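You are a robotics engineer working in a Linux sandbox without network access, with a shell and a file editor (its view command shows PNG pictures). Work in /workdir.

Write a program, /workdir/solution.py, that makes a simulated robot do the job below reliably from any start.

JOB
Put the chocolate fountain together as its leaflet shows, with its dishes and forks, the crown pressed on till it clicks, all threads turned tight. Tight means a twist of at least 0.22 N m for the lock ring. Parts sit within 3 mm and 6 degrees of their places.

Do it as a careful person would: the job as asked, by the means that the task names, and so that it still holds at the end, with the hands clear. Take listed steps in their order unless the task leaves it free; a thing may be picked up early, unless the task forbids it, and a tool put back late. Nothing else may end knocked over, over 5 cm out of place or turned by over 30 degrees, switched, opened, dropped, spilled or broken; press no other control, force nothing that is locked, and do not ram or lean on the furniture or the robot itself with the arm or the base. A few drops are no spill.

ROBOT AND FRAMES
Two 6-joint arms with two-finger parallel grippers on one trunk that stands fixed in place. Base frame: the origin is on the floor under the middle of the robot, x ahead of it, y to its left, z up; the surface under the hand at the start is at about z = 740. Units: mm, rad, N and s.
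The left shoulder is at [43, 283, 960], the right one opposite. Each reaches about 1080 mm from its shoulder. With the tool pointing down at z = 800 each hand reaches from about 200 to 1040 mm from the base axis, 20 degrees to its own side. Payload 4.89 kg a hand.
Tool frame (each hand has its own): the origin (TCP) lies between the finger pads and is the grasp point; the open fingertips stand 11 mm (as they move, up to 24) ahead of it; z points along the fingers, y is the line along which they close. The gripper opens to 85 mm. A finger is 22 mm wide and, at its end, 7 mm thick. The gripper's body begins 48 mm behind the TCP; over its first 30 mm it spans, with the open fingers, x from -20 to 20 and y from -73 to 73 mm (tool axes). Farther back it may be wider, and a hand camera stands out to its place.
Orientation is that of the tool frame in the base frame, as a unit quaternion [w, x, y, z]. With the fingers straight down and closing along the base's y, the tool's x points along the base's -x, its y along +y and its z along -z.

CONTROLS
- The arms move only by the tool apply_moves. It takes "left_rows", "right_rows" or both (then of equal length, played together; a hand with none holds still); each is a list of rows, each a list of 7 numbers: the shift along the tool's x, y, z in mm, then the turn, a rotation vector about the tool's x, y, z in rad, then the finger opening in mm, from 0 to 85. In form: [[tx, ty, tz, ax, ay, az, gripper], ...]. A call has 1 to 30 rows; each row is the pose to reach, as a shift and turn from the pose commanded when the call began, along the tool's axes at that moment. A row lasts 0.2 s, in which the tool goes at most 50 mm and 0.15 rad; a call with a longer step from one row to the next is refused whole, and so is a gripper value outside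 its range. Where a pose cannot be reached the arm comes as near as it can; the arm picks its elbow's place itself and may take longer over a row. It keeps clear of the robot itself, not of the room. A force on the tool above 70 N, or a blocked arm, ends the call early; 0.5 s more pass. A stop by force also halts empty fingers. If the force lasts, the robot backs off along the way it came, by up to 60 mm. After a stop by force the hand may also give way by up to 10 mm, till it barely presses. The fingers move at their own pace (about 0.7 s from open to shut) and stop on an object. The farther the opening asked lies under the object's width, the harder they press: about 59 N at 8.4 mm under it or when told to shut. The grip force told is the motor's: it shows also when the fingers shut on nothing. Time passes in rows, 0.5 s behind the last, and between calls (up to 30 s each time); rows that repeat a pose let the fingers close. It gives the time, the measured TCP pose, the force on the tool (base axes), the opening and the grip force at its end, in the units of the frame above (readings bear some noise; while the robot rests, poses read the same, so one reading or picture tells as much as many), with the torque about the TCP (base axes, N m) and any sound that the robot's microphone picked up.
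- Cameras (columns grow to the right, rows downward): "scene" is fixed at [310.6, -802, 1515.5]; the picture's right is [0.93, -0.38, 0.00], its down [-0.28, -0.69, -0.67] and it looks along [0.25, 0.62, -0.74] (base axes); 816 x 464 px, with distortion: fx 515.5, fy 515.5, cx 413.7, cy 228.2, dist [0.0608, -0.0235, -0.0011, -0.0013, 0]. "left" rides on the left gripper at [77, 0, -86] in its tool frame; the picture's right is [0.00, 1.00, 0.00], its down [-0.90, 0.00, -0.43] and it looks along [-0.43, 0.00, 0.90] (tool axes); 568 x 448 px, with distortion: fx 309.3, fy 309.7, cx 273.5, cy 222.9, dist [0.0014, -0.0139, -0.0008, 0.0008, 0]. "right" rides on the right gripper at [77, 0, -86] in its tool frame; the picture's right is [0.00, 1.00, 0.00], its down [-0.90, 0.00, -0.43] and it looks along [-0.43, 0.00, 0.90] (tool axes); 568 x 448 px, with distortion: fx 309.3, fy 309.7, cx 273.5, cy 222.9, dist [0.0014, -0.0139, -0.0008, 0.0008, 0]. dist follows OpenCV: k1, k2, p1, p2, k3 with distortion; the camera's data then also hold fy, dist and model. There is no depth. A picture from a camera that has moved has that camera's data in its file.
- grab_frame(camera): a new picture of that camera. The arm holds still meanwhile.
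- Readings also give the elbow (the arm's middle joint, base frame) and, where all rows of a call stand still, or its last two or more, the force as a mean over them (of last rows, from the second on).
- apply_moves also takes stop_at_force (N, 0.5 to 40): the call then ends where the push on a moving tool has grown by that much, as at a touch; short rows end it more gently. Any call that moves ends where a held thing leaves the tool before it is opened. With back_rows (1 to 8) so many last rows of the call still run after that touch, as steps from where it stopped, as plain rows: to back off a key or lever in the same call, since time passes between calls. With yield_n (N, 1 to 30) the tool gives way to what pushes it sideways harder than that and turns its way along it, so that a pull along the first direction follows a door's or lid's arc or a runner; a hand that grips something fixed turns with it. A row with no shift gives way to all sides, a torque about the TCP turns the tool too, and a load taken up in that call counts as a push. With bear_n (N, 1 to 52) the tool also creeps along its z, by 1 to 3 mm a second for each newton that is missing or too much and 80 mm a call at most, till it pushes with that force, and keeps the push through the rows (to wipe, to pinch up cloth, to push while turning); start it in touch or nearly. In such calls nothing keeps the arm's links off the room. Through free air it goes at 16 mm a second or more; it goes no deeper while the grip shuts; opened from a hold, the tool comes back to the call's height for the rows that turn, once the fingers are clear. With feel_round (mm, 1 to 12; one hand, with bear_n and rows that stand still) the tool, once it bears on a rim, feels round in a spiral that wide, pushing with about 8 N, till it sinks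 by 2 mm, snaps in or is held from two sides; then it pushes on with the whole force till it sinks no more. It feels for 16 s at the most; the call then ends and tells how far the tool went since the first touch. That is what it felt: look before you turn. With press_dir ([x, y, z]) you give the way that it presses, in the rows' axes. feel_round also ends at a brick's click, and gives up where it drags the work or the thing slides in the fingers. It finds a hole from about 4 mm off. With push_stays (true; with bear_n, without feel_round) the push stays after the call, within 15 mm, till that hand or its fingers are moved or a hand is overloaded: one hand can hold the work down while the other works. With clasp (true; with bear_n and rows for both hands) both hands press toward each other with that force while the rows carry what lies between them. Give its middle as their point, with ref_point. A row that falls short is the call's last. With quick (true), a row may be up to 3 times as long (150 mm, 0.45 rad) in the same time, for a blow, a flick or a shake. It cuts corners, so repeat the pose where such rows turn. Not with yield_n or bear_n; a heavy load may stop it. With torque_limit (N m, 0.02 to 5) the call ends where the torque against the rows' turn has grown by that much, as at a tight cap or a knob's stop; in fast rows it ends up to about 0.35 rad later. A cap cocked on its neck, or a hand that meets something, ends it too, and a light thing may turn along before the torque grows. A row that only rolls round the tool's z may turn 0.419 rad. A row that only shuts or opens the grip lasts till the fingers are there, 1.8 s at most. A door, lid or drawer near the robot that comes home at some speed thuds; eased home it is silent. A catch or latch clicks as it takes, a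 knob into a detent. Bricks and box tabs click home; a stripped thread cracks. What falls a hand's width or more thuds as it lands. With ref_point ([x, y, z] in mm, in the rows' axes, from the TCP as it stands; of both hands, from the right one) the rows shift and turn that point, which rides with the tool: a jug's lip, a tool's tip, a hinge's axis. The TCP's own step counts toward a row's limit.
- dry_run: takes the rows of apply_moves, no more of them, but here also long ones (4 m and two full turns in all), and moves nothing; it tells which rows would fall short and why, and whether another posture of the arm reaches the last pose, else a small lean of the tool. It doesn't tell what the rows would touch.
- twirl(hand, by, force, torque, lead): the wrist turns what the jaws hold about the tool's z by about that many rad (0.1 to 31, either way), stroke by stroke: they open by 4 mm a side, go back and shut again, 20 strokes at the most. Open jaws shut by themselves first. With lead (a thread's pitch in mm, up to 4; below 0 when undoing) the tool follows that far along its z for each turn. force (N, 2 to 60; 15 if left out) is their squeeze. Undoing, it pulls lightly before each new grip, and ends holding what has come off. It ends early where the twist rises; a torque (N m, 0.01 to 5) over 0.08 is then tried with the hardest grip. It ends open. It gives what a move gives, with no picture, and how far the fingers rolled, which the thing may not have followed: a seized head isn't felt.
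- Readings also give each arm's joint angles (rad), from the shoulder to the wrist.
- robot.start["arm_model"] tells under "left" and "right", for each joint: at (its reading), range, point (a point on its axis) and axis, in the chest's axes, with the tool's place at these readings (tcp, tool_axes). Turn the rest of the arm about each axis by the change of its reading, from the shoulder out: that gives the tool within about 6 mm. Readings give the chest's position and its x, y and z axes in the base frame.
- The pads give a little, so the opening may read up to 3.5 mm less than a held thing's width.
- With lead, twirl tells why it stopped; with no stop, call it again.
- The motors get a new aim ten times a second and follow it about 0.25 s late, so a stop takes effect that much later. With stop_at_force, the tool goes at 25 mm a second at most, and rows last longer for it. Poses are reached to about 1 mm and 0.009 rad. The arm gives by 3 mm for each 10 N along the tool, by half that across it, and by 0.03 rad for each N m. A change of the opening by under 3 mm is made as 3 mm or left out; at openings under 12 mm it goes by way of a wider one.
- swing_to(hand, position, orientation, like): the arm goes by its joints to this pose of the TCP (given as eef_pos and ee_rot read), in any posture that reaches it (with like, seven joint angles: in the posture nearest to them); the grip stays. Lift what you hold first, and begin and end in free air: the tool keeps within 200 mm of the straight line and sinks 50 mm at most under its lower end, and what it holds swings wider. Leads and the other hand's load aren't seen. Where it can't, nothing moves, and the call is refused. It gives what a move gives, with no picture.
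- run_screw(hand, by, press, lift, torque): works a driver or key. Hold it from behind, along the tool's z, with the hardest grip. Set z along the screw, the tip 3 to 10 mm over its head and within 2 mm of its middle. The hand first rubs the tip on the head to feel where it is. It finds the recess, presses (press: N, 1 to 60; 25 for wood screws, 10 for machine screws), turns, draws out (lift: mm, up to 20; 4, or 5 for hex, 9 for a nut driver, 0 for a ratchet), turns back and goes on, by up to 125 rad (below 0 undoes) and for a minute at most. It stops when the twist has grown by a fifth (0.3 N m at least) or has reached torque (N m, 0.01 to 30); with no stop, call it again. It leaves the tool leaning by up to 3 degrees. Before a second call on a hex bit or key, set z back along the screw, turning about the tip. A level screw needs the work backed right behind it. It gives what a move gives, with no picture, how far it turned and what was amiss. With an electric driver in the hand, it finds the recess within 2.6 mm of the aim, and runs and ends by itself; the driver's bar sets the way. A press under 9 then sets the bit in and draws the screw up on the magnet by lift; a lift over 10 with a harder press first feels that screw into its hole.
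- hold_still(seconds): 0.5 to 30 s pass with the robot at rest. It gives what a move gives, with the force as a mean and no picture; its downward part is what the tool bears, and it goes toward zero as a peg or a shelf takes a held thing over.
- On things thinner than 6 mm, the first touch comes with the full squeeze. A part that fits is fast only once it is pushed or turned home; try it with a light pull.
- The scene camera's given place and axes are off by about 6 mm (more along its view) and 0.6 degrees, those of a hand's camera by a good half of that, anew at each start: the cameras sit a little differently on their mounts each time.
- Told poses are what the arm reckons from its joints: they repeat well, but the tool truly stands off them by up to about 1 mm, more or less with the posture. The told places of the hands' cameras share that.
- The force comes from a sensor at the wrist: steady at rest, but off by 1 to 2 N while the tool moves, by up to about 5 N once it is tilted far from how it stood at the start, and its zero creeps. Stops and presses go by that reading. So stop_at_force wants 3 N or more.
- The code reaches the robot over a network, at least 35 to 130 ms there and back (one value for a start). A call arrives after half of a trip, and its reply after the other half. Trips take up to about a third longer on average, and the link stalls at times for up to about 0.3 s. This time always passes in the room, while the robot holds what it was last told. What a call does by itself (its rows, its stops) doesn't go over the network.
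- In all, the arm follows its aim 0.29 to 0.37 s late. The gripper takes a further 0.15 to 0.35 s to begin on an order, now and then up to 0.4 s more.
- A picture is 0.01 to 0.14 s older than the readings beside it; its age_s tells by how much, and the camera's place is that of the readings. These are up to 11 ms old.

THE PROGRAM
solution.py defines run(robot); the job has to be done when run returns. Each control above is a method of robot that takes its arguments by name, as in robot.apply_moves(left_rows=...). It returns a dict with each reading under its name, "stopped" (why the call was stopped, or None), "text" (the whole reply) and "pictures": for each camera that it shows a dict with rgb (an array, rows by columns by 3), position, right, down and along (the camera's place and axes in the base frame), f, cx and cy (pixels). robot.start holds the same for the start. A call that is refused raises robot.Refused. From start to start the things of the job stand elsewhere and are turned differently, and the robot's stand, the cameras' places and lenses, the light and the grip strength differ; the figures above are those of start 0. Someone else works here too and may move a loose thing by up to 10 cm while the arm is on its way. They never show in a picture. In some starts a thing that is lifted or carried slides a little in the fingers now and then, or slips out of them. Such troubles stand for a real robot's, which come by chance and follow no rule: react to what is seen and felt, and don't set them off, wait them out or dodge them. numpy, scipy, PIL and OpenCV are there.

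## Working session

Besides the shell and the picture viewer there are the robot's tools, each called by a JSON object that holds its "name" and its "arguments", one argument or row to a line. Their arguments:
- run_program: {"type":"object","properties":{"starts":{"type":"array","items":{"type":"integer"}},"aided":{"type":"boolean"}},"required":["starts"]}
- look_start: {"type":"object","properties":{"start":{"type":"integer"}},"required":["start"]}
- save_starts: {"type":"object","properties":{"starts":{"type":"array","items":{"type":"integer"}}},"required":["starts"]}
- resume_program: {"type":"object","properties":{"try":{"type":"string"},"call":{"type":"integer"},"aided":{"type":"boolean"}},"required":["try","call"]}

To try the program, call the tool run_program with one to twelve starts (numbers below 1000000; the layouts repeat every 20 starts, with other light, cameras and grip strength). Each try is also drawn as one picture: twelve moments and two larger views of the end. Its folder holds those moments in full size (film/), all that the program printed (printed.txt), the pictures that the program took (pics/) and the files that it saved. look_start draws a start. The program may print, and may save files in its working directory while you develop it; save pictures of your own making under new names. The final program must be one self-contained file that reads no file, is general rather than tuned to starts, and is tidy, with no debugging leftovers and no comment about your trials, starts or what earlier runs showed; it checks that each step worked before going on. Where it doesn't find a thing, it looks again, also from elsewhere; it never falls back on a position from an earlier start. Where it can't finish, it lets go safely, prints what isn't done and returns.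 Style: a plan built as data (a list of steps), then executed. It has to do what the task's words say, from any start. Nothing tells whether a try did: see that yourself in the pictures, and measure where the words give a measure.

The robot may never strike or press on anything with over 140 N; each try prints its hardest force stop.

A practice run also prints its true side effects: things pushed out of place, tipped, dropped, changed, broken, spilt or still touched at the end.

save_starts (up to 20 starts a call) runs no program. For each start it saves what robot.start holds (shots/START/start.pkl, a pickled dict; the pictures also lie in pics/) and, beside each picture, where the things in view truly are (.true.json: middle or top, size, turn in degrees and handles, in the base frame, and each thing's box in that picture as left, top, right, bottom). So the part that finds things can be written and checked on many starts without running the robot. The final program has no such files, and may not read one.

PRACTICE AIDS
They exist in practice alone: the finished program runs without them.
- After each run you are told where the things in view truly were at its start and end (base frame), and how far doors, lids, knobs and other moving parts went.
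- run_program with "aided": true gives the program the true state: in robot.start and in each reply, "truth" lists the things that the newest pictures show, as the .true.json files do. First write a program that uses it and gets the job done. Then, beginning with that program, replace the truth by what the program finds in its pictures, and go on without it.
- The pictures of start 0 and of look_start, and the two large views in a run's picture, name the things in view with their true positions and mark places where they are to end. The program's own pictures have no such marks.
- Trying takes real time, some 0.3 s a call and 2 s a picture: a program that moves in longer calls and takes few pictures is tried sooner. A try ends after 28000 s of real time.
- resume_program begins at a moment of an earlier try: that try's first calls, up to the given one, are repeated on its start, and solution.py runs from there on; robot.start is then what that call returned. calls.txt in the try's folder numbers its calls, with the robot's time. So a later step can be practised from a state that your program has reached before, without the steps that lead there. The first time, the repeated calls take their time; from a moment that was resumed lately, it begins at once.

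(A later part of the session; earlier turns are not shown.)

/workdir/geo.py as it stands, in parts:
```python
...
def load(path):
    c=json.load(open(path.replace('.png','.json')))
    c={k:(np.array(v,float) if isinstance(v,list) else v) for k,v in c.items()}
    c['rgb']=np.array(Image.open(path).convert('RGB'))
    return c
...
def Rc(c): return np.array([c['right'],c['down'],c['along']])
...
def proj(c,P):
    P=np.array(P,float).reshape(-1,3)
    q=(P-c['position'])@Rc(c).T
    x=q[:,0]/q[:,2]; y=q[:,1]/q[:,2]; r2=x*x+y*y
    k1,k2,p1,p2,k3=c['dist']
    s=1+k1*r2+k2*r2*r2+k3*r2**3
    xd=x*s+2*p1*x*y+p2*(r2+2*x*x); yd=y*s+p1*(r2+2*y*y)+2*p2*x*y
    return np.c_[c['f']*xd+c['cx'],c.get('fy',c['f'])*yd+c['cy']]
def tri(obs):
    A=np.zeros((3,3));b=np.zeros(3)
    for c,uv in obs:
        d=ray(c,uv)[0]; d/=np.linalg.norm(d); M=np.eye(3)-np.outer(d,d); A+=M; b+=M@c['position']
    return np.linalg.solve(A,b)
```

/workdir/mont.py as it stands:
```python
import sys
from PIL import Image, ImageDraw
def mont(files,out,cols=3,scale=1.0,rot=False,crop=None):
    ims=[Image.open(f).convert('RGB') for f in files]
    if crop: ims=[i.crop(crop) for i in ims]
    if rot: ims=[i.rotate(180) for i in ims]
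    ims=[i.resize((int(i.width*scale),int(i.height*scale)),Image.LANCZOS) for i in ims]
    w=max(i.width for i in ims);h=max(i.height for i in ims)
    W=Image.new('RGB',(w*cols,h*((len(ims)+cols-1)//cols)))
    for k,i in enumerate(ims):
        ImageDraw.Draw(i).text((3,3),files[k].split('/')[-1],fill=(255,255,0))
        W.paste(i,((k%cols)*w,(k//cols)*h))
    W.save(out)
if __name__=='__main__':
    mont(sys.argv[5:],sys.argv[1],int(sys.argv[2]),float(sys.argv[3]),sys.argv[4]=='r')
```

{"name": "run_program", "arguments": {
  "starts": [2],
  "aided": true
}}

```text
start 2: the program ran to its end; ended at 127 s after 94 calls; force stops 0; side effects: none; picture: runs/003_start2/film.png
truly, at the start (base frame, mm): fountain base middle [662.0, -92.0, 794.0], turned -179.0 degrees; dip dish middle [418.0, -312.0, 757.0], turned 161.0 degrees; dip dish middle [617.0, -576.0, 757.0], turned 40.0 degrees; steel basin middle [654.0, 155.0, 756.0], turned -81.0 degrees; plastic auger middle [809.0, 143.0, 797.0], turned -118.0 degrees; steel tower middle [784.0, 64.0, 806.0], turned -78.0 degrees; large tier middle [954.0, 102.0, 757.0], turned -87.0 degrees; medium tier middle [802.0, -291.0, 756.0], turned -78.0 degrees; small tier middle [886.0, -513.0, 755.0], turned 174.0 degrees; dipping fork middle [494.0, -280.0, 746.0], turned 170.0 degrees; dipping fork middle [571.0, -343.0, 746.0], turned -178.0 degrees; dipping fork middle [629.0, -284.0, 746.0], turned -171.0 degrees; dipping fork middle [683.0, -306.0, 746.0], turned 179.0 degrees; lock ring middle [710.0, -444.0, 747.0], turned 117.0 degrees; fountain crown middle [736.0, -570.0, 752.0], turned 22.0 degrees; candle cup middle [578.0, 283.0, 753.0], turned 0.0 degrees
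truly, at the end (base frame, mm): fountain base middle [662.0, -92.0, 794.0], turned -179.0 degrees; dip dish middle [364.0, -280.0, 757.0], turned 164.0 degrees; dip dish middle [617.0, -576.0, 757.0], turned 40.0 degrees; steel basin middle [654.0, 155.0, 756.0], turned -81.0 degrees; plastic auger middle [809.0, 143.0, 797.0], turned -118.0 degrees; steel tower middle [784.0, 64.0, 806.0], turned -78.0 degrees; large tier middle [954.0, 102.0, 757.0], turned -87.0 degrees; medium tier middle [802.0, -291.0, 756.0], turned -78.0 degrees; small tier middle [886.0, -513.0, 755.0], turned 174.0 degrees; dipping fork middle [494.0, -280.0, 746.0], turned 170.0 degrees; dipping fork middle [571.0, -343.0, 746.0], turned -178.0 degrees; dipping fork middle [629.0, -284.0, 746.0], turned -171.0 degrees; dipping fork middle [683.0, -306.0, 746.0], turned 179.0 degrees; lock ring middle [710.0, -444.0, 747.0], turned 117.0 degrees; fountain crown middle [736.0, -570.0, 752.0], turned 22.0 degrees; fountain leaflet middle [992.0, -194.0, 873.0], turned -89.0 degrees
right [662. -92. 834.] 140 0 0 [694.1, -90.9, 862.4] [694.5 -92.  863.3]
right [662. -92. 834.] 125 1.0 0.8 [665.6, -87.0, 869.0] [665.9 -88.  869.1]
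right [662. -92. 834.] 125 1.15 0.0 [662.3, -91.5, 869.6] [662.3 -92.  869.5]
right [662. -92. 834.] 300 0.0 0 [694.8, -92.2, 1022.8] [ 694.5  -92.  1023.3]
right [662. -92. 834.] 260 1.0 0.9 [594.2, -176.3, 941.9] [ 594.8 -176.7  942. ]
right [ 563. -147.  814.] 140 0 0 [596.0, -147.3, 843.6] [ 595.5 -147.   843.3]
right [ 418. -312.  757.] 150 0 0 [450.3, -312.3, 796.5] [ 450.5 -312.   796.3]
right [ 617. -576.  757.] 150 1.1 0 [597.4, -575.0, 803.9] [ 596.7 -576.   803.8]
right [ 710. -444.  747.] 140 0 0 [743.3, -444.3, 776.7] [ 742.5 -444.   776.3]
right [ 710. -444.  747.] 150 1.0 0 [694.9, -443.3, 796.5] [ 694.5 -444.   795.6]
right [ 736. -570.  752.] 150 0 0 [767.6, -569.3, 791.3] [ 768.5 -570.   791.3]
right [ 736. -570.  752.] 150 1.1 -0.8 [721.4, -554.9, 798.8] [ 721.9 -555.5  798.8]
right [ 571. -343.  746.] 150 0 0 [602.8, -343.1, 784.8] [ 603.5 -343.   785.3]
right [ 494. -280.  746.] 150 1.1 0 [474.6, -280.0, 793.5] [ 473.7 -280.   792.8]
right [ 802. -291.  756.] 160 1.1 0 [772.6, -290.6, 807.9] [ 772.8 -291.   807.3]
right [ 886. -513.  755.] 160 1.1 0 [857.0, -512.9, 806.0] [ 856.8 -513.   806.3]
left [654. 155. 756.] 180 0 0 [686.6, 154.8, 825.6] [686.5 155.  825.3]
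left [654. 155. 756.] 220 1.15 0 [567.9, 155.3, 830.0] [567.5 155.  830.3]
left [784.  64. 806.] 220 0 0 [791.3, 73.5, 957.5] [816.5  64.  915.3]
left [784.  64. 806.] 190 1.1 -0.3 [730.2, 80.6, 870.8] [730.6  80.5 870.9]
left [809. 143. 797.] 190 0 0 [825.3, 135.4, 948.4] [841.5 143.  876.3]
left [809. 143. 797.] 170 1.1 0 [770.6, 142.3, 853.1] [770.9 143.  852.9]
left [954. 102. 757.] 180 1.0 -0.9 [928.8, 133.8, 822.0] [928.7 133.9 821.8]
```

```bash
cd /workdir; F=($(ls runs/003_start2/pics/*.png | grep -v /000_)); echo ${#F[@]}; python3 mont.py tmp/m.png 3 1.15 r ${F[@]:0:6};  python3 mont.py tmp/m2.png 4 0.85 r ${F[@]:6:10}; python3 mont.py tmp/m3.png 4 0.85 r ${F[@]:16:8}
```

```text
23
```

View /workdir/tmp/m.png

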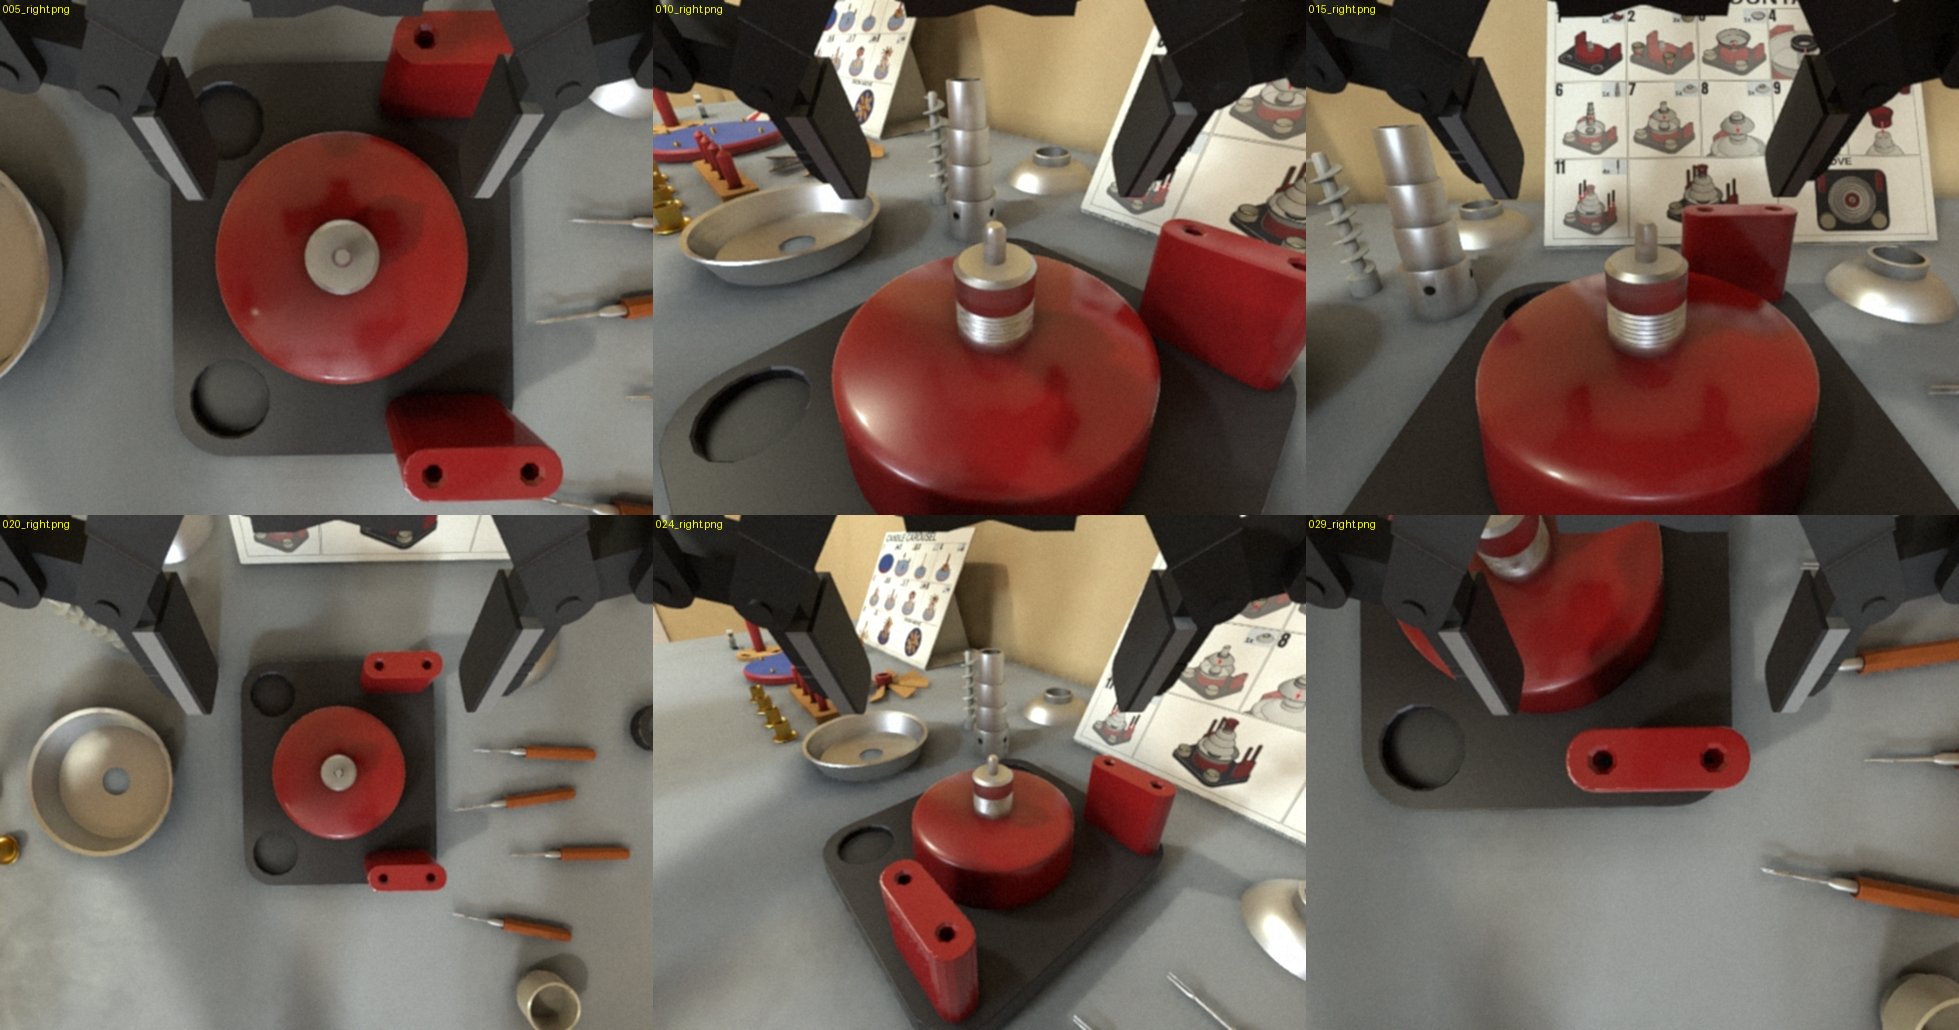

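View /workdir/tmp/m2.png

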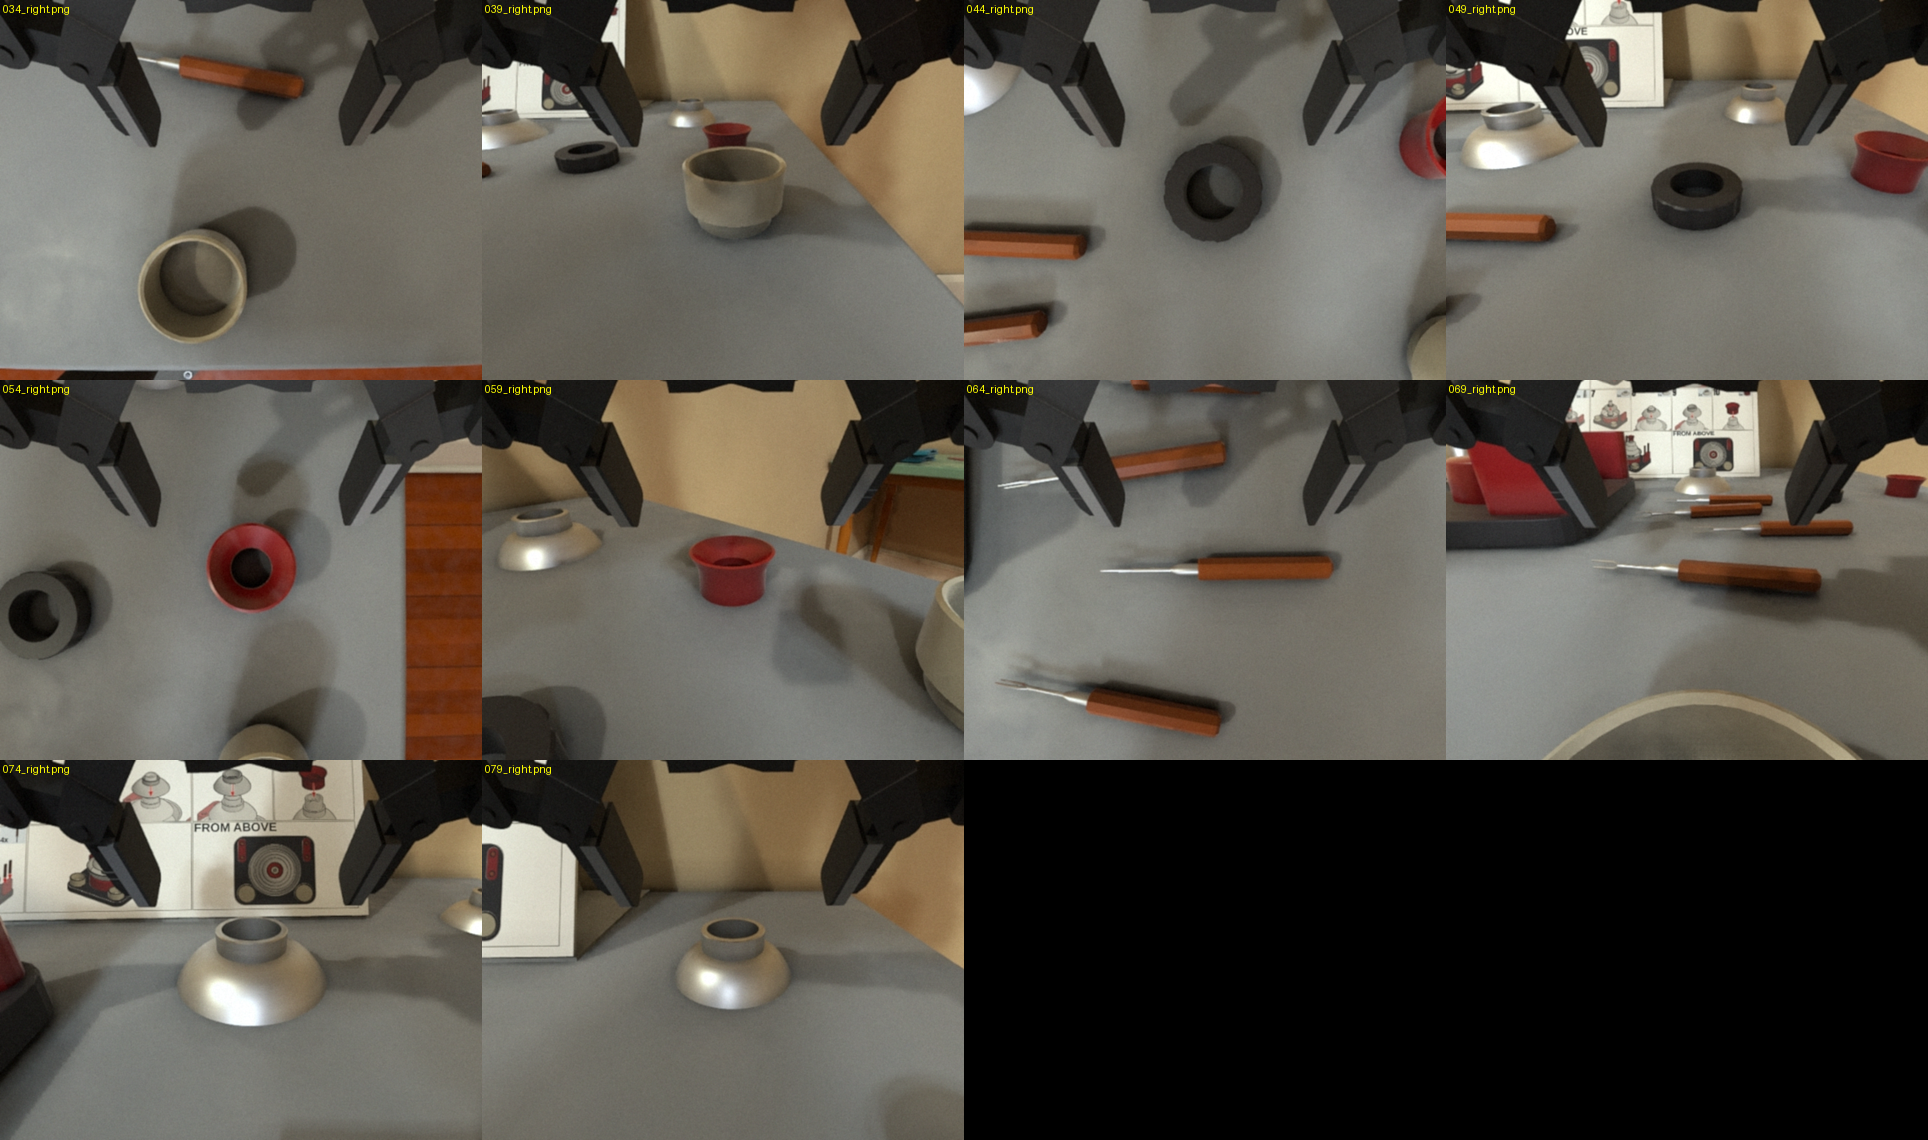

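View /workdir/tmp/m3.png

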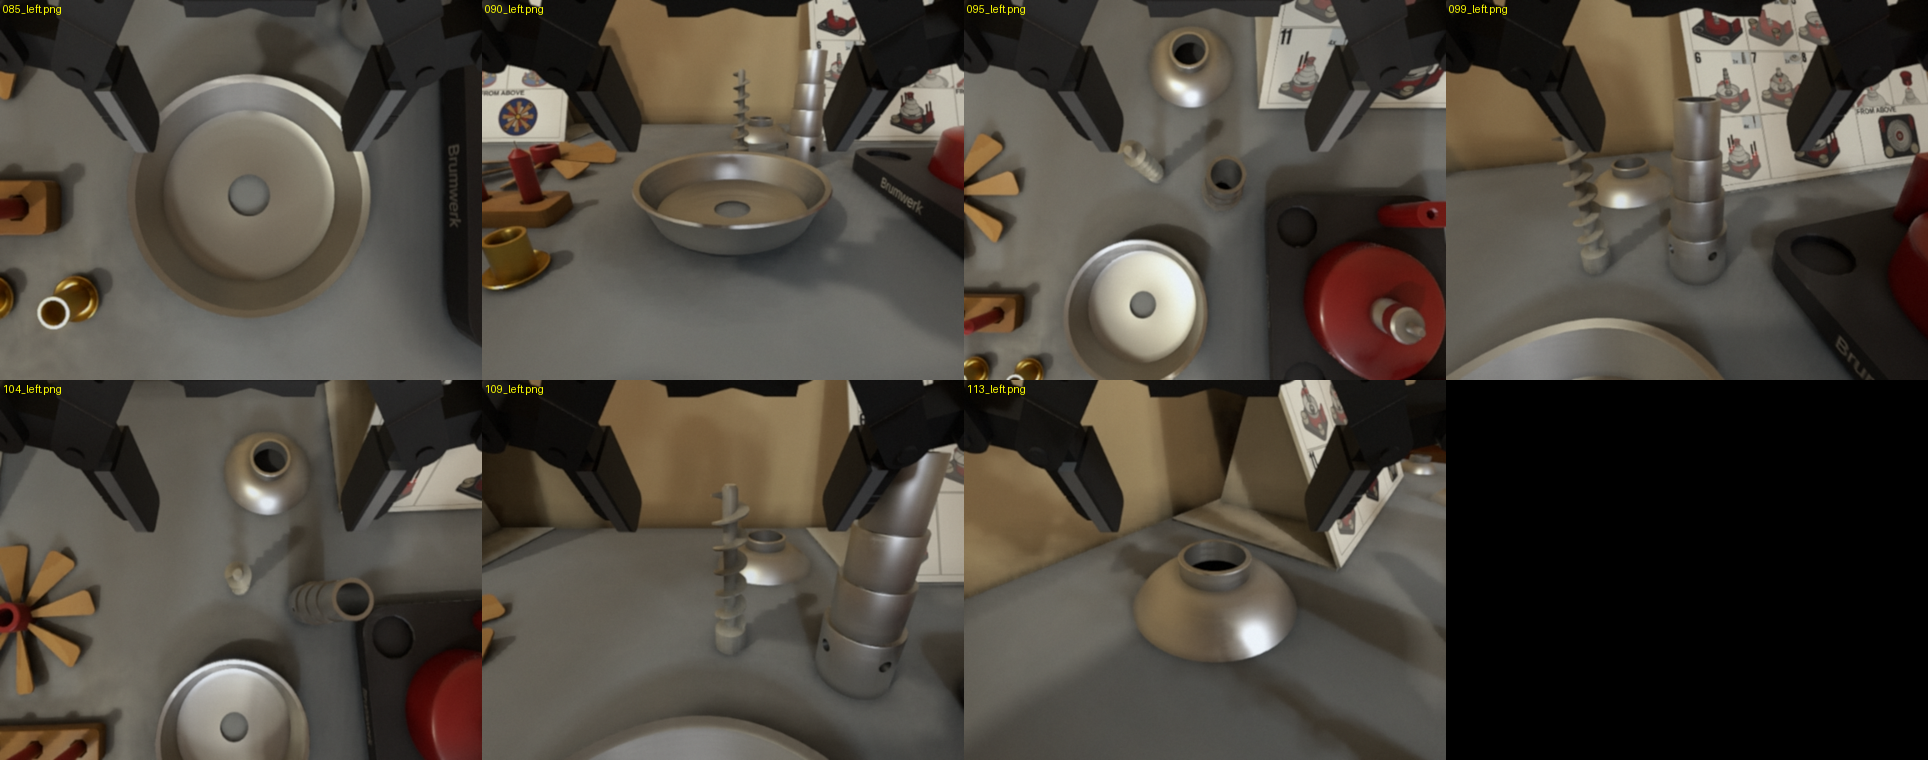

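```bash
cd /workdir; python3 -c "
from PIL import Image, ImageOps
P='runs/003_start2/pics/'
L=[('005_right',(231,182,311,262)),('010_right',(215,140,325,270)),('015_right',(215,130,325,270)),('029_right',(170,190,350,280)),('109_left',(223,115,333,335)),('069_right',(240,190,420,260)),('064_right',(270,60,430,240)),('054_right',(213,160,333,280))]
W=Image.new('RGB',(1920,960))
for k,(f,b) in enumerate(L):
    i=Image.open(P+f+'.png').convert('RGB').crop(b).rotate(180); s=480/max(i.size)
    i=ImageOps.autocontrast(i.resize((int(i.width*s),int(i.height*s)),Image.BICUBIC),preserve_tone=True)
    W.paste(i,((k%4)*480,(k//4)*480))
W.save('tmp/m.png')"
```

```text
(no output)
```

View /workdir/tmp/m.png

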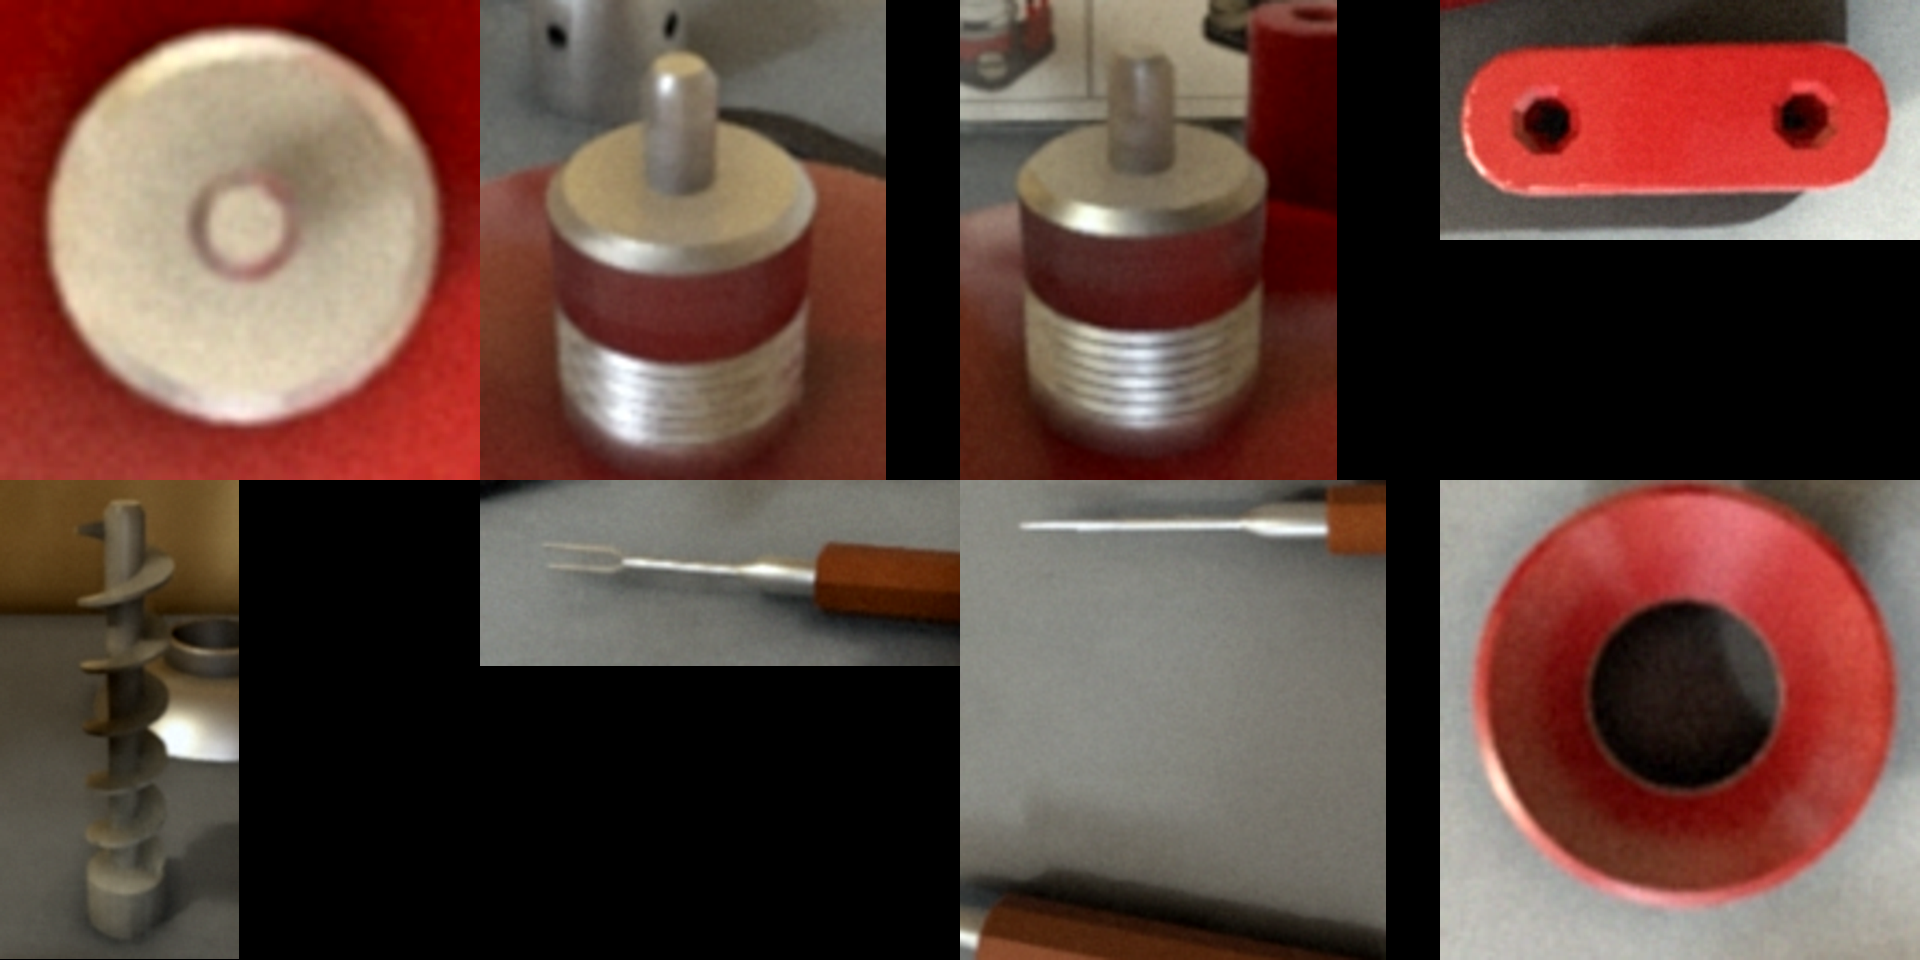

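```bash
cd /workdir; cat > tmp/t1.py <<'EOF'
import sys; sys.path.insert(0,'/workdir')
from geo import *
np.set_printoptions(precision=1,suppress=True)
P='runs/003_start2/pics/'
names=['005','010','015','020','024','029']
C={n:load(P+n+'_right.png') for n in names}
def o(n,X,Y):
    k=names.index(n); return (C[n],[567-(X-(k%3)*653)/1.15,447-(Y-(k//3)*515)/1.15])
B=np.array([662,-92,740.]); a=np.radians(-179); R=np.array([[np.cos(a),np.sin(a),0],[-np.sin(a),np.cos(a),0],[0,0,1]])
def t(n,*obs):
    p=tri(obs); print(n,R@(p-B),[ (proj(c,p)[0]-uv).round(1) for c,uv in obs])
t('h1',o('020',383,878),o('029',1602,761),o('005',432,473),o('024',903,879))
t('h2',o('020',430,878),o('029',1712,759),o('005',530,471),o('024',946,933))
t('h3',o('020',379,665),o('005',424,38),o('024',1110,762),o('015',1705,209),o('010',1192,230))
t('h4',o('020',427,665),o('024',1155,785),o('015',1773,208))
t('w1',o('020',275,852),o('029',1422,747),o('005',230,398),o('024',865,845))
t('pin',o('020',338,772),o('005',342,257),o('010',995,225),o('015',1646,224),o('024',992,757))
t('bosstop',o('005',342,257),o('010',995,262),o('015',1646,258))
EOF
python3 tmp/t1.py
```

```text
h1 [93.3 38.2 80.9] [array([ 0.9, -0.1]), array([-0.1,  3.2]), array([-1.3, -2.2]), array([ 0.4, -1.4])]
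h2 [93.3 79.5 81.4] [array([0.8, 0.5]), array([-1.3,  3. ]), array([-0.4, -2.6]), array([ 0.9, -1.6])]
h3 [-93.   37.8  83.1] [array([0.5, 0.2]), array([-2.4,  2.2]), array([ 1.9, -0.7]), array([0.6, 0.3]), array([-2.2, -0.6])]
h4 [-92.1  79.5  83.6] [array([0.5, 0.1]), array([-0.1, -0.2]), array([-0.6,  0.2])]
w1 [ 82.5 -66.3  21.2] [array([ 0.2, -0.2]), array([-0.2,  1.9]), array([-0.1, -0.6]), array([ 0.6, -0.5])]
pin [ -0.3   0.5 106. ] [array([ 0.6, -0. ]), array([-0.5,  0.7]), array([ 0. , -1.4]), array([-0.9,  1.5]), array([ 0.4, -0.2])]
bosstop [-0.2  0.4 92.5] [array([0. , 0.2]), array([0.4, 0.8]), array([-0.7, -0.8])]
```

```bash
cd /workdir; cat > dimfit.py <<'EOF'
# offline: bundle fit of dimensions + camera mount from edge points
from geo import *
from scipy.spatial.transform import Rotation as Rot
from scipy.optimize import least_squares
from scipy.ndimage import map_coordinates, gaussian_filter1d
np.set_printoptions(precision=2,suppress=True,linewidth=200)
def prep(c):
    im=np.log(c['rgb'].astype(np.float32)+25)*60
    c['im']=cv2.GaussianBlur(im,(0,0),0.7); return c
def mounted(c,m):
    R=Rc(c); U,_,Vt=np.linalg.svd(R); R=U@Vt
    d=dict(c); d['position']=c['position']+R.T@m[:3]
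    R2=Rot.from_rotvec(np.array(m[3:])*1e-3).as_matrix().T@R
    d['right'],d['down'],d['along']=R2; return d
def samp(im,uv):
    sh=uv.shape[:-1]; uv=uv.reshape(-1,2)
    return np.stack([map_coordinates(im[...,k],[uv[:,1],uv[:,0]],order=1,mode='nearest') for k in range(3)],-1).reshape(*sh,3)
def fingermask(uv):
    m=np.zeros((448,568),np.uint8)
    cv2.fillPoly(m,[np.array([[0,350],[70,340],[115,285],[145,268],[178,268],[178,330],[150,400],[150,425],[400,425],[400,400],[370,330],[370,268],[405,268],[440,285],[480,340],[568,350],[568,448],[0,448]])],1)
    u=np.round(uv).astype(int); ok=(u[:,0]>4)&(u[:,0]<563)&(u[:,1]>4)&(u[:,1]<443)
    ok[ok]&=m[u[ok,1],u[ok,0]]==0; return ok
def fit(cams,model,x0,free,widths=(5,4,3,2,2,1.5),prior=None):
    """model(x,cam)->(P,T,vis); x dict incl 'm0'..'m5'"""
    x=dict(x0)
    def cam(c,x): return mounted(c,np.array([x['m%d'%i] for i in range(6)]))
    for w in widths:
        obs=[]
        for c in cams:
            cc=cam(c,x); P,T,vis=model(x,cc)
            uv=proj(cc,P); t=proj(cc,P+T*0.1)-uv; t/=np.linalg.norm(t,axis=1)[:,None]+1e-12; n=np.c_[-t[:,1],t[:,0]]
            ok=vis&fingermask(uv)&((P-cc['position'])@cc['along']>20)
            s=np.arange(-w-1,w+1.01,0.25)
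            pr=sum(samp(c['im'],uv[:,None]+n[:,None]*s[None,:,None]+t[:,None]*k) for k in(-1.5,0,1.5))/3
            g=np.linalg.norm(pr[:,4:]-pr[:,:-4],axis=2); s=s[2:-2]
            pk=(g[:,1:-1]>=g[:,2:])&(g[:,1:-1]>=g[:,:-2]); sc=np.minimum(g[:,1:-1],10)*pk*np.exp(-0.5*(s[1:-1]/w)**2)
            k=sc.argmax(1)+1; i=np.arange(len(k)); ok&=sc.max(1)>2.0
            # centroid
            ww=np.maximum(g-0.6*g[i,k][:,None],0)*(abs(s[None]-s[k][:,None])<1.3); off=(ww*s).sum(1)/(ww.sum(1)+1e-9)
            obs.append((c,ok,uv+n*off[:,None],n))
        def res(v):
            y=dict(x); y.update(zip(free,v)); r=[]
            for c,ok,e,n in obs:
                cc=cam(c,y); r.append(((proj(cc,model(y,cc)[0])-e)*n).sum(1)[ok])
            r.append(np.array([(y[k]-x0[k])*0.02 for k in free]))
            return np.concatenate(r)
        sol=least_squares(res,[x[k] for k in free],loss='cauchy',f_scale=max(0.3,w/5),diff_step=None)
        x.update(zip(free,sol.x))
    print('n',len(sol.fun),'median',np.median(abs(sol.fun))); print({k:round(float(x[k]),2) for k in free})
    return x,obs
def draw(cams,model,x,out,cols=3,sc=1.15,obs=None,crop=None):
    ims=[]
    for j,c in enumerate(cams):
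        cc=mounted(c,np.array([x['m%d'%i] for i in range(6)])); P,T,vis=model(x,cc); uv=proj(cc,P)
        im=cv2.resize(c['rgb'],None,fx=sc,fy=sc,interpolation=cv2.INTER_CUBIC)
        for p in uv[vis]:
            if abs(p).max()<2000: cv2.circle(im,tuple(np.round(((p+.5)*sc-.5)*4).astype(int)),2,(0,255,0),-1,cv2.LINE_AA,2)
        if crop:
            m=((np.median(uv,0)+.5)*sc).astype(int); im=cv2.getRectSubPix(im,(crop,crop),(float(m[0]),float(m[1])))
        ims.append(im[::-1,::-1])
    while len(ims)%cols: ims.append(ims[0]*0)
    Image.fromarray(np.vstack([np.hstack(ims[i:i+cols]) for i in range(0,len(ims),cols)])).save(out)
def circle(cx,cy,r,z,n=60,a0=0,a1=2*np.pi):
    a=np.linspace(a0,a1,n,endpoint=False)+(a1-a0)/n/2
    return np.c_[cx+r*np.cos(a),cy+r*np.sin(a),np.full(n,z)],np.c_[-np.sin(a),np.cos(a),0*a]
def line(p,q,n=20):
    p=np.array(p,float);q=np.array(q,float); t=(np.arange(n)+.5)/n
    return p+(q-p)*t[:,None],np.tile((q-p)/np.linalg.norm(q-p),(n,1))
def rrect(cx,cy,hx,hy,r,z,n=12,nl=20):
    L=[]
    for k,(sx,sy) in enumerate([(1,1),(-1,1),(-1,-1),(1,-1)]):
        L.append(circle(cx+sx*(hx-r),cy+sy*(hy-r),r,z,n,k*np.pi/2,(k+1)*np.pi/2))
    L+=[line([cx+hx,cy-hy+r,z],[cx+hx,cy+hy-r,z],nl),line([cx-hx,cy+hy-r,z],[cx-hx,cy-hy+r,z],nl)]
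    if hx-r>1: L+=[line([cx+hx-r,cy+hy,z],[cx-hx+r,cy+hy,z],nl),line([cx-hx+r,cy-hy,z],[cx+hx-r,cy-hy,z],nl)]
    return np.vstack([l[0] for l in L]),np.vstack([l[1] for l in L])
def facing(P,T,e): return (np.c_[T[:,1],-T[:,0]]*(e-P)[:,:2]).sum(1)>0
EOF
cat > tmp/t2.py <<'EOF'
import sys; sys.path.insert(0,'/workdir')
from dimfit import *
P='runs/003_start2/pics/'
cams=[prep(load(P+n+'_right.png')) for n in ['005','010','015','020','024','029']]
def model(x,c):
    R=Rot.from_rotvec([0,0,np.radians(x['yaw'])]).as_matrix(); B=np.array([x['x'],x['y'],x['z']]); e=R.T@(c['position']-B)
    L=[]
    def add(pt,mode=None):
        f=facing(*pt,e); L.append((*pt,np.ones(len(f),bool) if mode is None else f if mode=='near' else ~f))
    for s in(-1,1):
        add(rrect(s*x['hx'],x['hy'],x['hw'],x['hl'],x['hw'],x['hz']))
        add(rrect(s*x['hx'],x['hy'],x['hw'],x['hl'],x['hw'],x['pz']),'near')
        for t in(-1,1): add(circle(s*x['hx'],x['hy']+t*x['hd'],x['hr'],x['hz'],16))
        add(circle(s*x['wx'],x['wy'],x['wr'],x['pz'],40))
    add(rrect(0,0,x['px'],x['py'],x['pr'],x['pz2']),'far')
    add(rrect(0,0,x['px'],x['py'],x['pr'],0),'near')
    add(circle(0,0,x['mr'],x['mz'],100),'far')
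    add(circle(0,0,x['mr2'],x['pz'],100),'near')
    add(circle(0,0,x['br'],x['bz'],60))
    add(circle(0,0,x['br'],x['tz'],60),'near')
    add(circle(0,0,2.5,108,12),'far')
    return np.vstack([l[0] for l in L])@R.T+B,np.vstack([l[1] for l in L])@R.T,np.concatenate([l[2] for l in L])
x0=dict(x=662,y=-92,z=740,yaw=-179,hx=93,hy=59,hw=12,hl=34,hz=82,hd=21,hr=5.5,wx=82,wy=-66,wr=22,pz=20,pz2=20,px=118,py=102,pr=32,mr=62,mz=62,mr2=62,br=14,bz=91,tz=79,**{'m%d'%i:0 for i in range(6)})
x,obs=fit(cams,model,x0,[k for k in x0 if k not in('z',)],widths=(7,6,5,4,3,2,2,1.5))
draw(cams,model,x,'tmp/m.png')
EOF
time python3 tmp/t2.py
```

```text
n 2883 median 0.29913011414714596
{'x': 661.99, 'y': -91.39, 'yaw': -179.17, 'hx': 93.65, 'hy': 58.87, 'hw': 11.45, 'hl': 34.56, 'hz': 81.87, 'hd': 20.9, 'hr': 3.33, 'wx': 83.5, 'wy': -66.54, 'wr': 22.72, 'pz': 22.81, 'pz2': 21.69, 'px': 117.57, 'py': 101.53, 'pr': 31.81, 'mr': 62.98, 'mz': 57.57, 'mr2': 66.0, 'br': 15.21, 'bz': 90.59, 'tz': 78.95, 'm0': 0.25, 'm1': -0.21, 'm2': -2.1, 'm3': -0.19, 'm4': 4.59, 'm5': 5.73}
real	0m23.339s
user	0m30.803s
sys	0m0.156s
```

View /workdir/tmp/m.png

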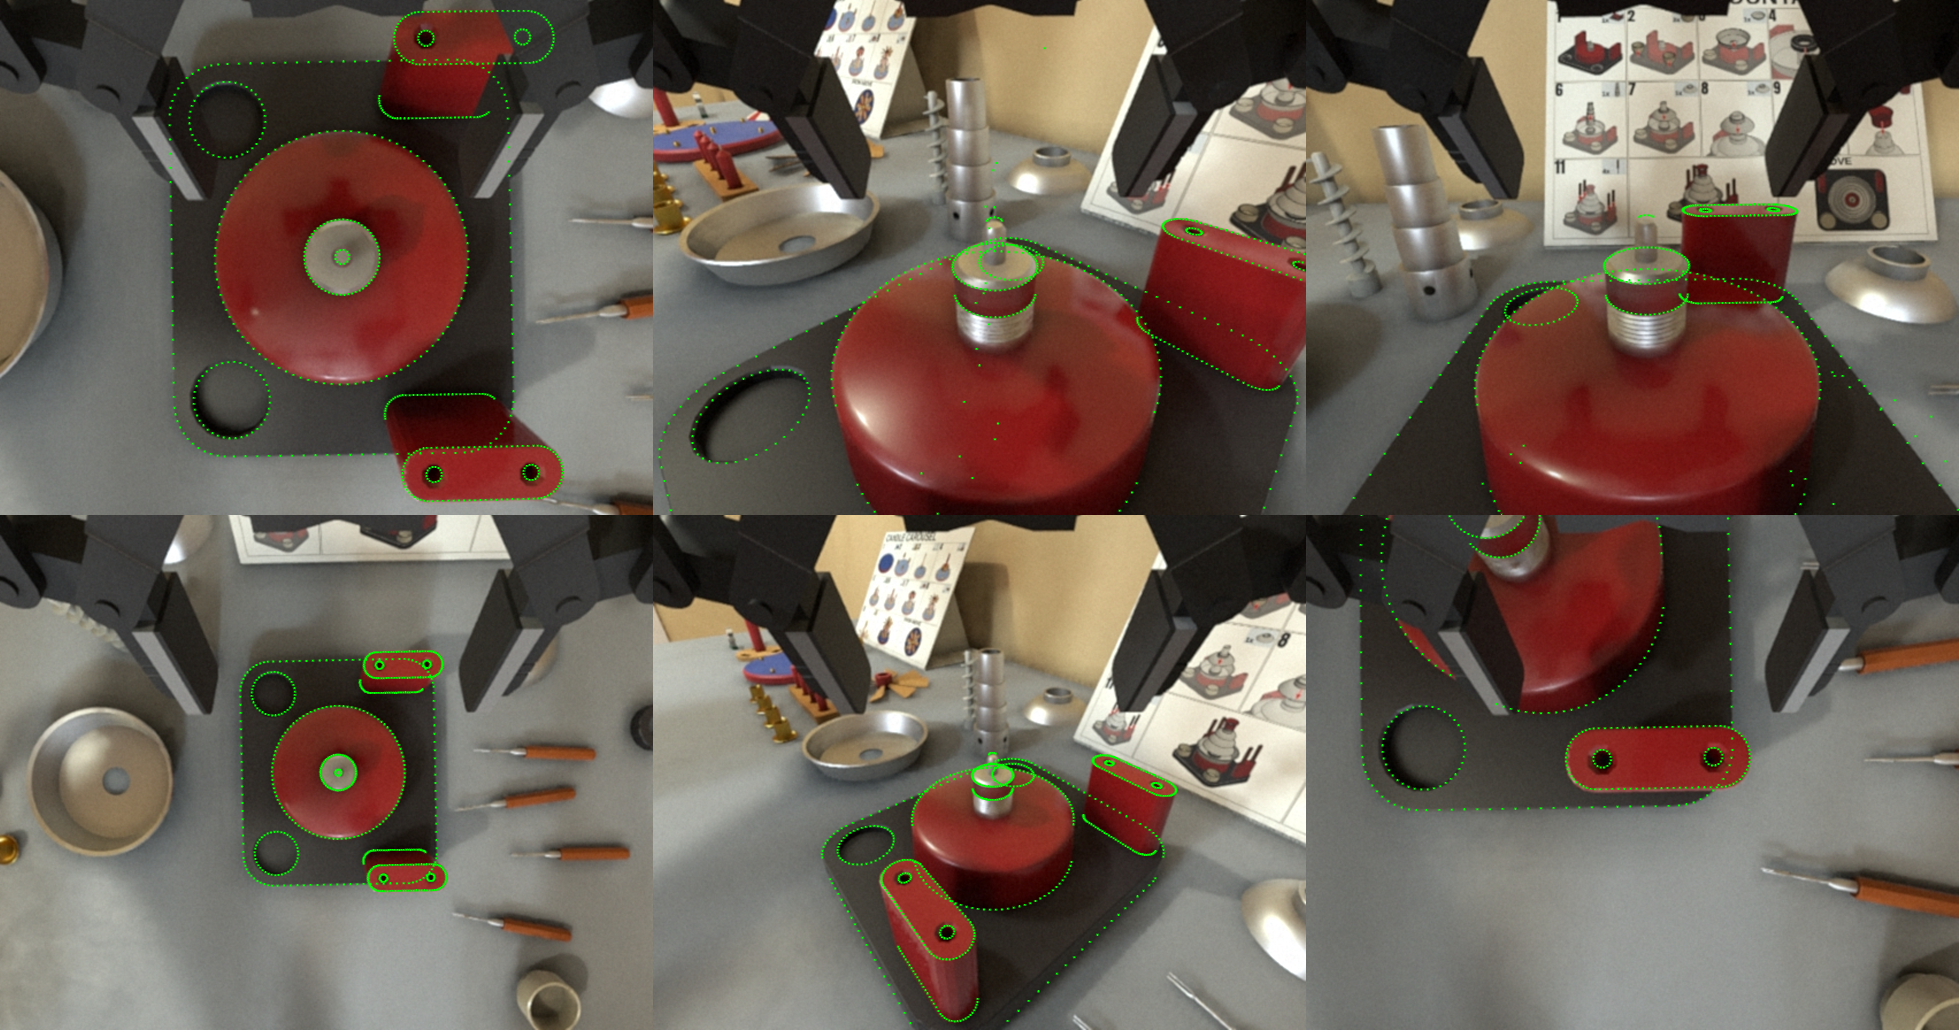

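```bash
cd /workdir; cat > tmp/t3.py <<'EOF'
import sys; sys.path.insert(0,'/workdir')
from dimfit import *
P='runs/003_start2/pics/'
M={'m%d'%i:v for i,v in enumerate([.25,-.21,-2.1,-.19,4.59,5.73])}
def run(files,pos,circles,sils,M,freem=False,out=None,fixed=()):
    cams=[prep(load(P+n+'.png')) for n in files]
    def model(x,c):
        e=c['position']; L=[]
        for i,(r,z,mode) in enumerate(circles):
            pt=circle(x['x'],x['y'],x['r%d'%i],740+x['z%d'%i],60); f=facing(*pt,e)
            L.append((*pt,np.ones(len(f),bool) if mode=='all' else f if mode=='near' else ~f))
        return [np.concatenate([l[k] for l in L]) for k in range(3)]
    x0=dict(x=pos[0],y=pos[1],**M)
    for i,(r,z,m) in enumerate(circles): x0['r%d'%i]=r; x0['z%d'%i]=z
    free=[k for k in x0 if (k[0]!='m' or freem) and k not in fixed]
    x,_=fit(cams,model,x0,free,widths=(4,3,2,1.5))
    draw(cams,model,x,out,cols=len(cams),sc=2.5,crop=380)
    return x
run(['034_right'],(364,-280),[(28,35,'all'),(25,35,'all')],[],M,out='tmp/a0.png',fixed=('z0','z1'))
run(['039_right'],(617,-576),[(28,35,'all'),(25,35,'all'),(28,12,'near'),(22,0,'near')],[],M,out='tmp/a1.png',fixed=('z0','z1','z3','r2'))
run(['044_right','049_right','054_right'],(710,-444),[(25,14,'all'),(15.5,14,'all'),(25,0,'near')],[],M,out='tmp/a2.png',fixed=('z2',))
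run(['054_right','059_right'],(736,-570),[(24,25,'all'),(11,14,'far'),(19,0,'near')],[],M,out='tmp/a3.png',fixed=('z2',))
run(['074_right','049_right'],(802,-291),[(22,32,'all'),(18,32,'all'),(22,22,'near'),(47,0,'near')],[],M,out='tmp/a4.png',fixed=('z3','z0','z1'))
run(['079_right','059_right'],(886,-513),[(19,30,'all'),(15,30,'all'),(19,20,'near'),(37,0,'near')],[],M,out='tmp/a5.png',fixed=('z3','z0','z1'))
M0={k:0 for k in M}
x=run(['085_left','090_left','095_left','104_left'],(654,155),[(76.5,31,'all'),(72,32,'all'),(15.5,2,'far'),(60,3,'far')],[],M0,freem=True,out='tmp/a6.png',fixed=('x','y','r0'))
ML={k:x[k] for k in M}
run(['113_left','095_left','104_left'],(954,102),[(24,34,'all'),(20,34,'all'),(24,24,'near'),(57,0,'near')],[],ML,out='tmp/a7.png',fixed=('z3','z0','z1'))
run(['099_left','095_left','104_left','109_left'],(784,64),[(14.5,132,'all'),(12,132,'all'),(17,92,'near'),(20,62,'near'),(23,32,'near'),(23,0,'near')],[],ML,out='tmp/a8.png',fixed=('z5','z0','z1'))
ims=[Image.open('tmp/a%d.png'%i) for i in range(9)]
W=Image.new('RGB',(1900,1900)); x=y=0
for i in ims:
    if x+i.width>1900: x=0;y+=380
    W.paste(i,(x,y)); x+=i.width
W.save('tmp/m.png')
EOF
time python3 tmp/t3.py
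```

```text
n 80 median 0.41554619643599455
{'x': 364.52, 'y': -280.72, 'r0': 27.58, 'r1': 24.9}
n 170 median 0.16421577780615143
{'x': 616.15, 'y': -576.1, 'r0': 26.3, 'r1': 26.3, 'z2': 11.34, 'r3': 21.96}
n 383 median 0.27759167609397006
{'x': 709.36, 'y': -443.34, 'r0': 25.24, 'z0': 12.05, 'r1': 15.07, 'z1': 12.36, 'r2': 26.26}
n 209 median 0.14560955914362791
{'x': 736.24, 'y': -569.6, 'r0': 23.55, 'z0': 25.02, 'r1': 11.18, 'z1': 13.87, 'r2': 20.52}
n 205 median 0.4856832496901593
{'x': 799.77, 'y': -290.97, 'r0': 19.31, 'r1': 19.31, 'r2': 21.07, 'z2': 24.12, 'r3': 46.91}
n 294 median 0.34276280292997363
{'x': 880.84, 'y': -512.99, 'r0': 17.96, 'r1': 14.45, 'r2': 18.41, 'z2': 20.09, 'r3': 34.63}
n 494 median 0.4358124279505192
{'m0': -2.29, 'm1': -0.27, 'm2': 0.82, 'm3': -9.15, 'm4': 14.63, 'm5': -8.29, 'z0': 29.12, 'r1': 73.75, 'z1': 30.05, 'r2': 13.56, 'z2': 0.46, 'r3': 60.26, 'z3': 3.38}
n 449 median 0.23433699234192779
{'x': 951.25, 'y': 103.9, 'r0': 19.48, 'r1': 19.48, 'r2': 20.2, 'z2': 23.68, 'r3': 56.68}
n 516 median 0.42564533374872987
{'x': 782.46, 'y': 63.45, 'r0': 14.61, 'r1': 11.27, 'r2': 16.4, 'z2': 94.99, 'r3': 19.18, 'z3': 63.44, 'r4': 22.73, 'z4': 28.82, 'r5': 23.12}
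real	0m7.016s
user	0m7.117s
sys	0m0.104s
```

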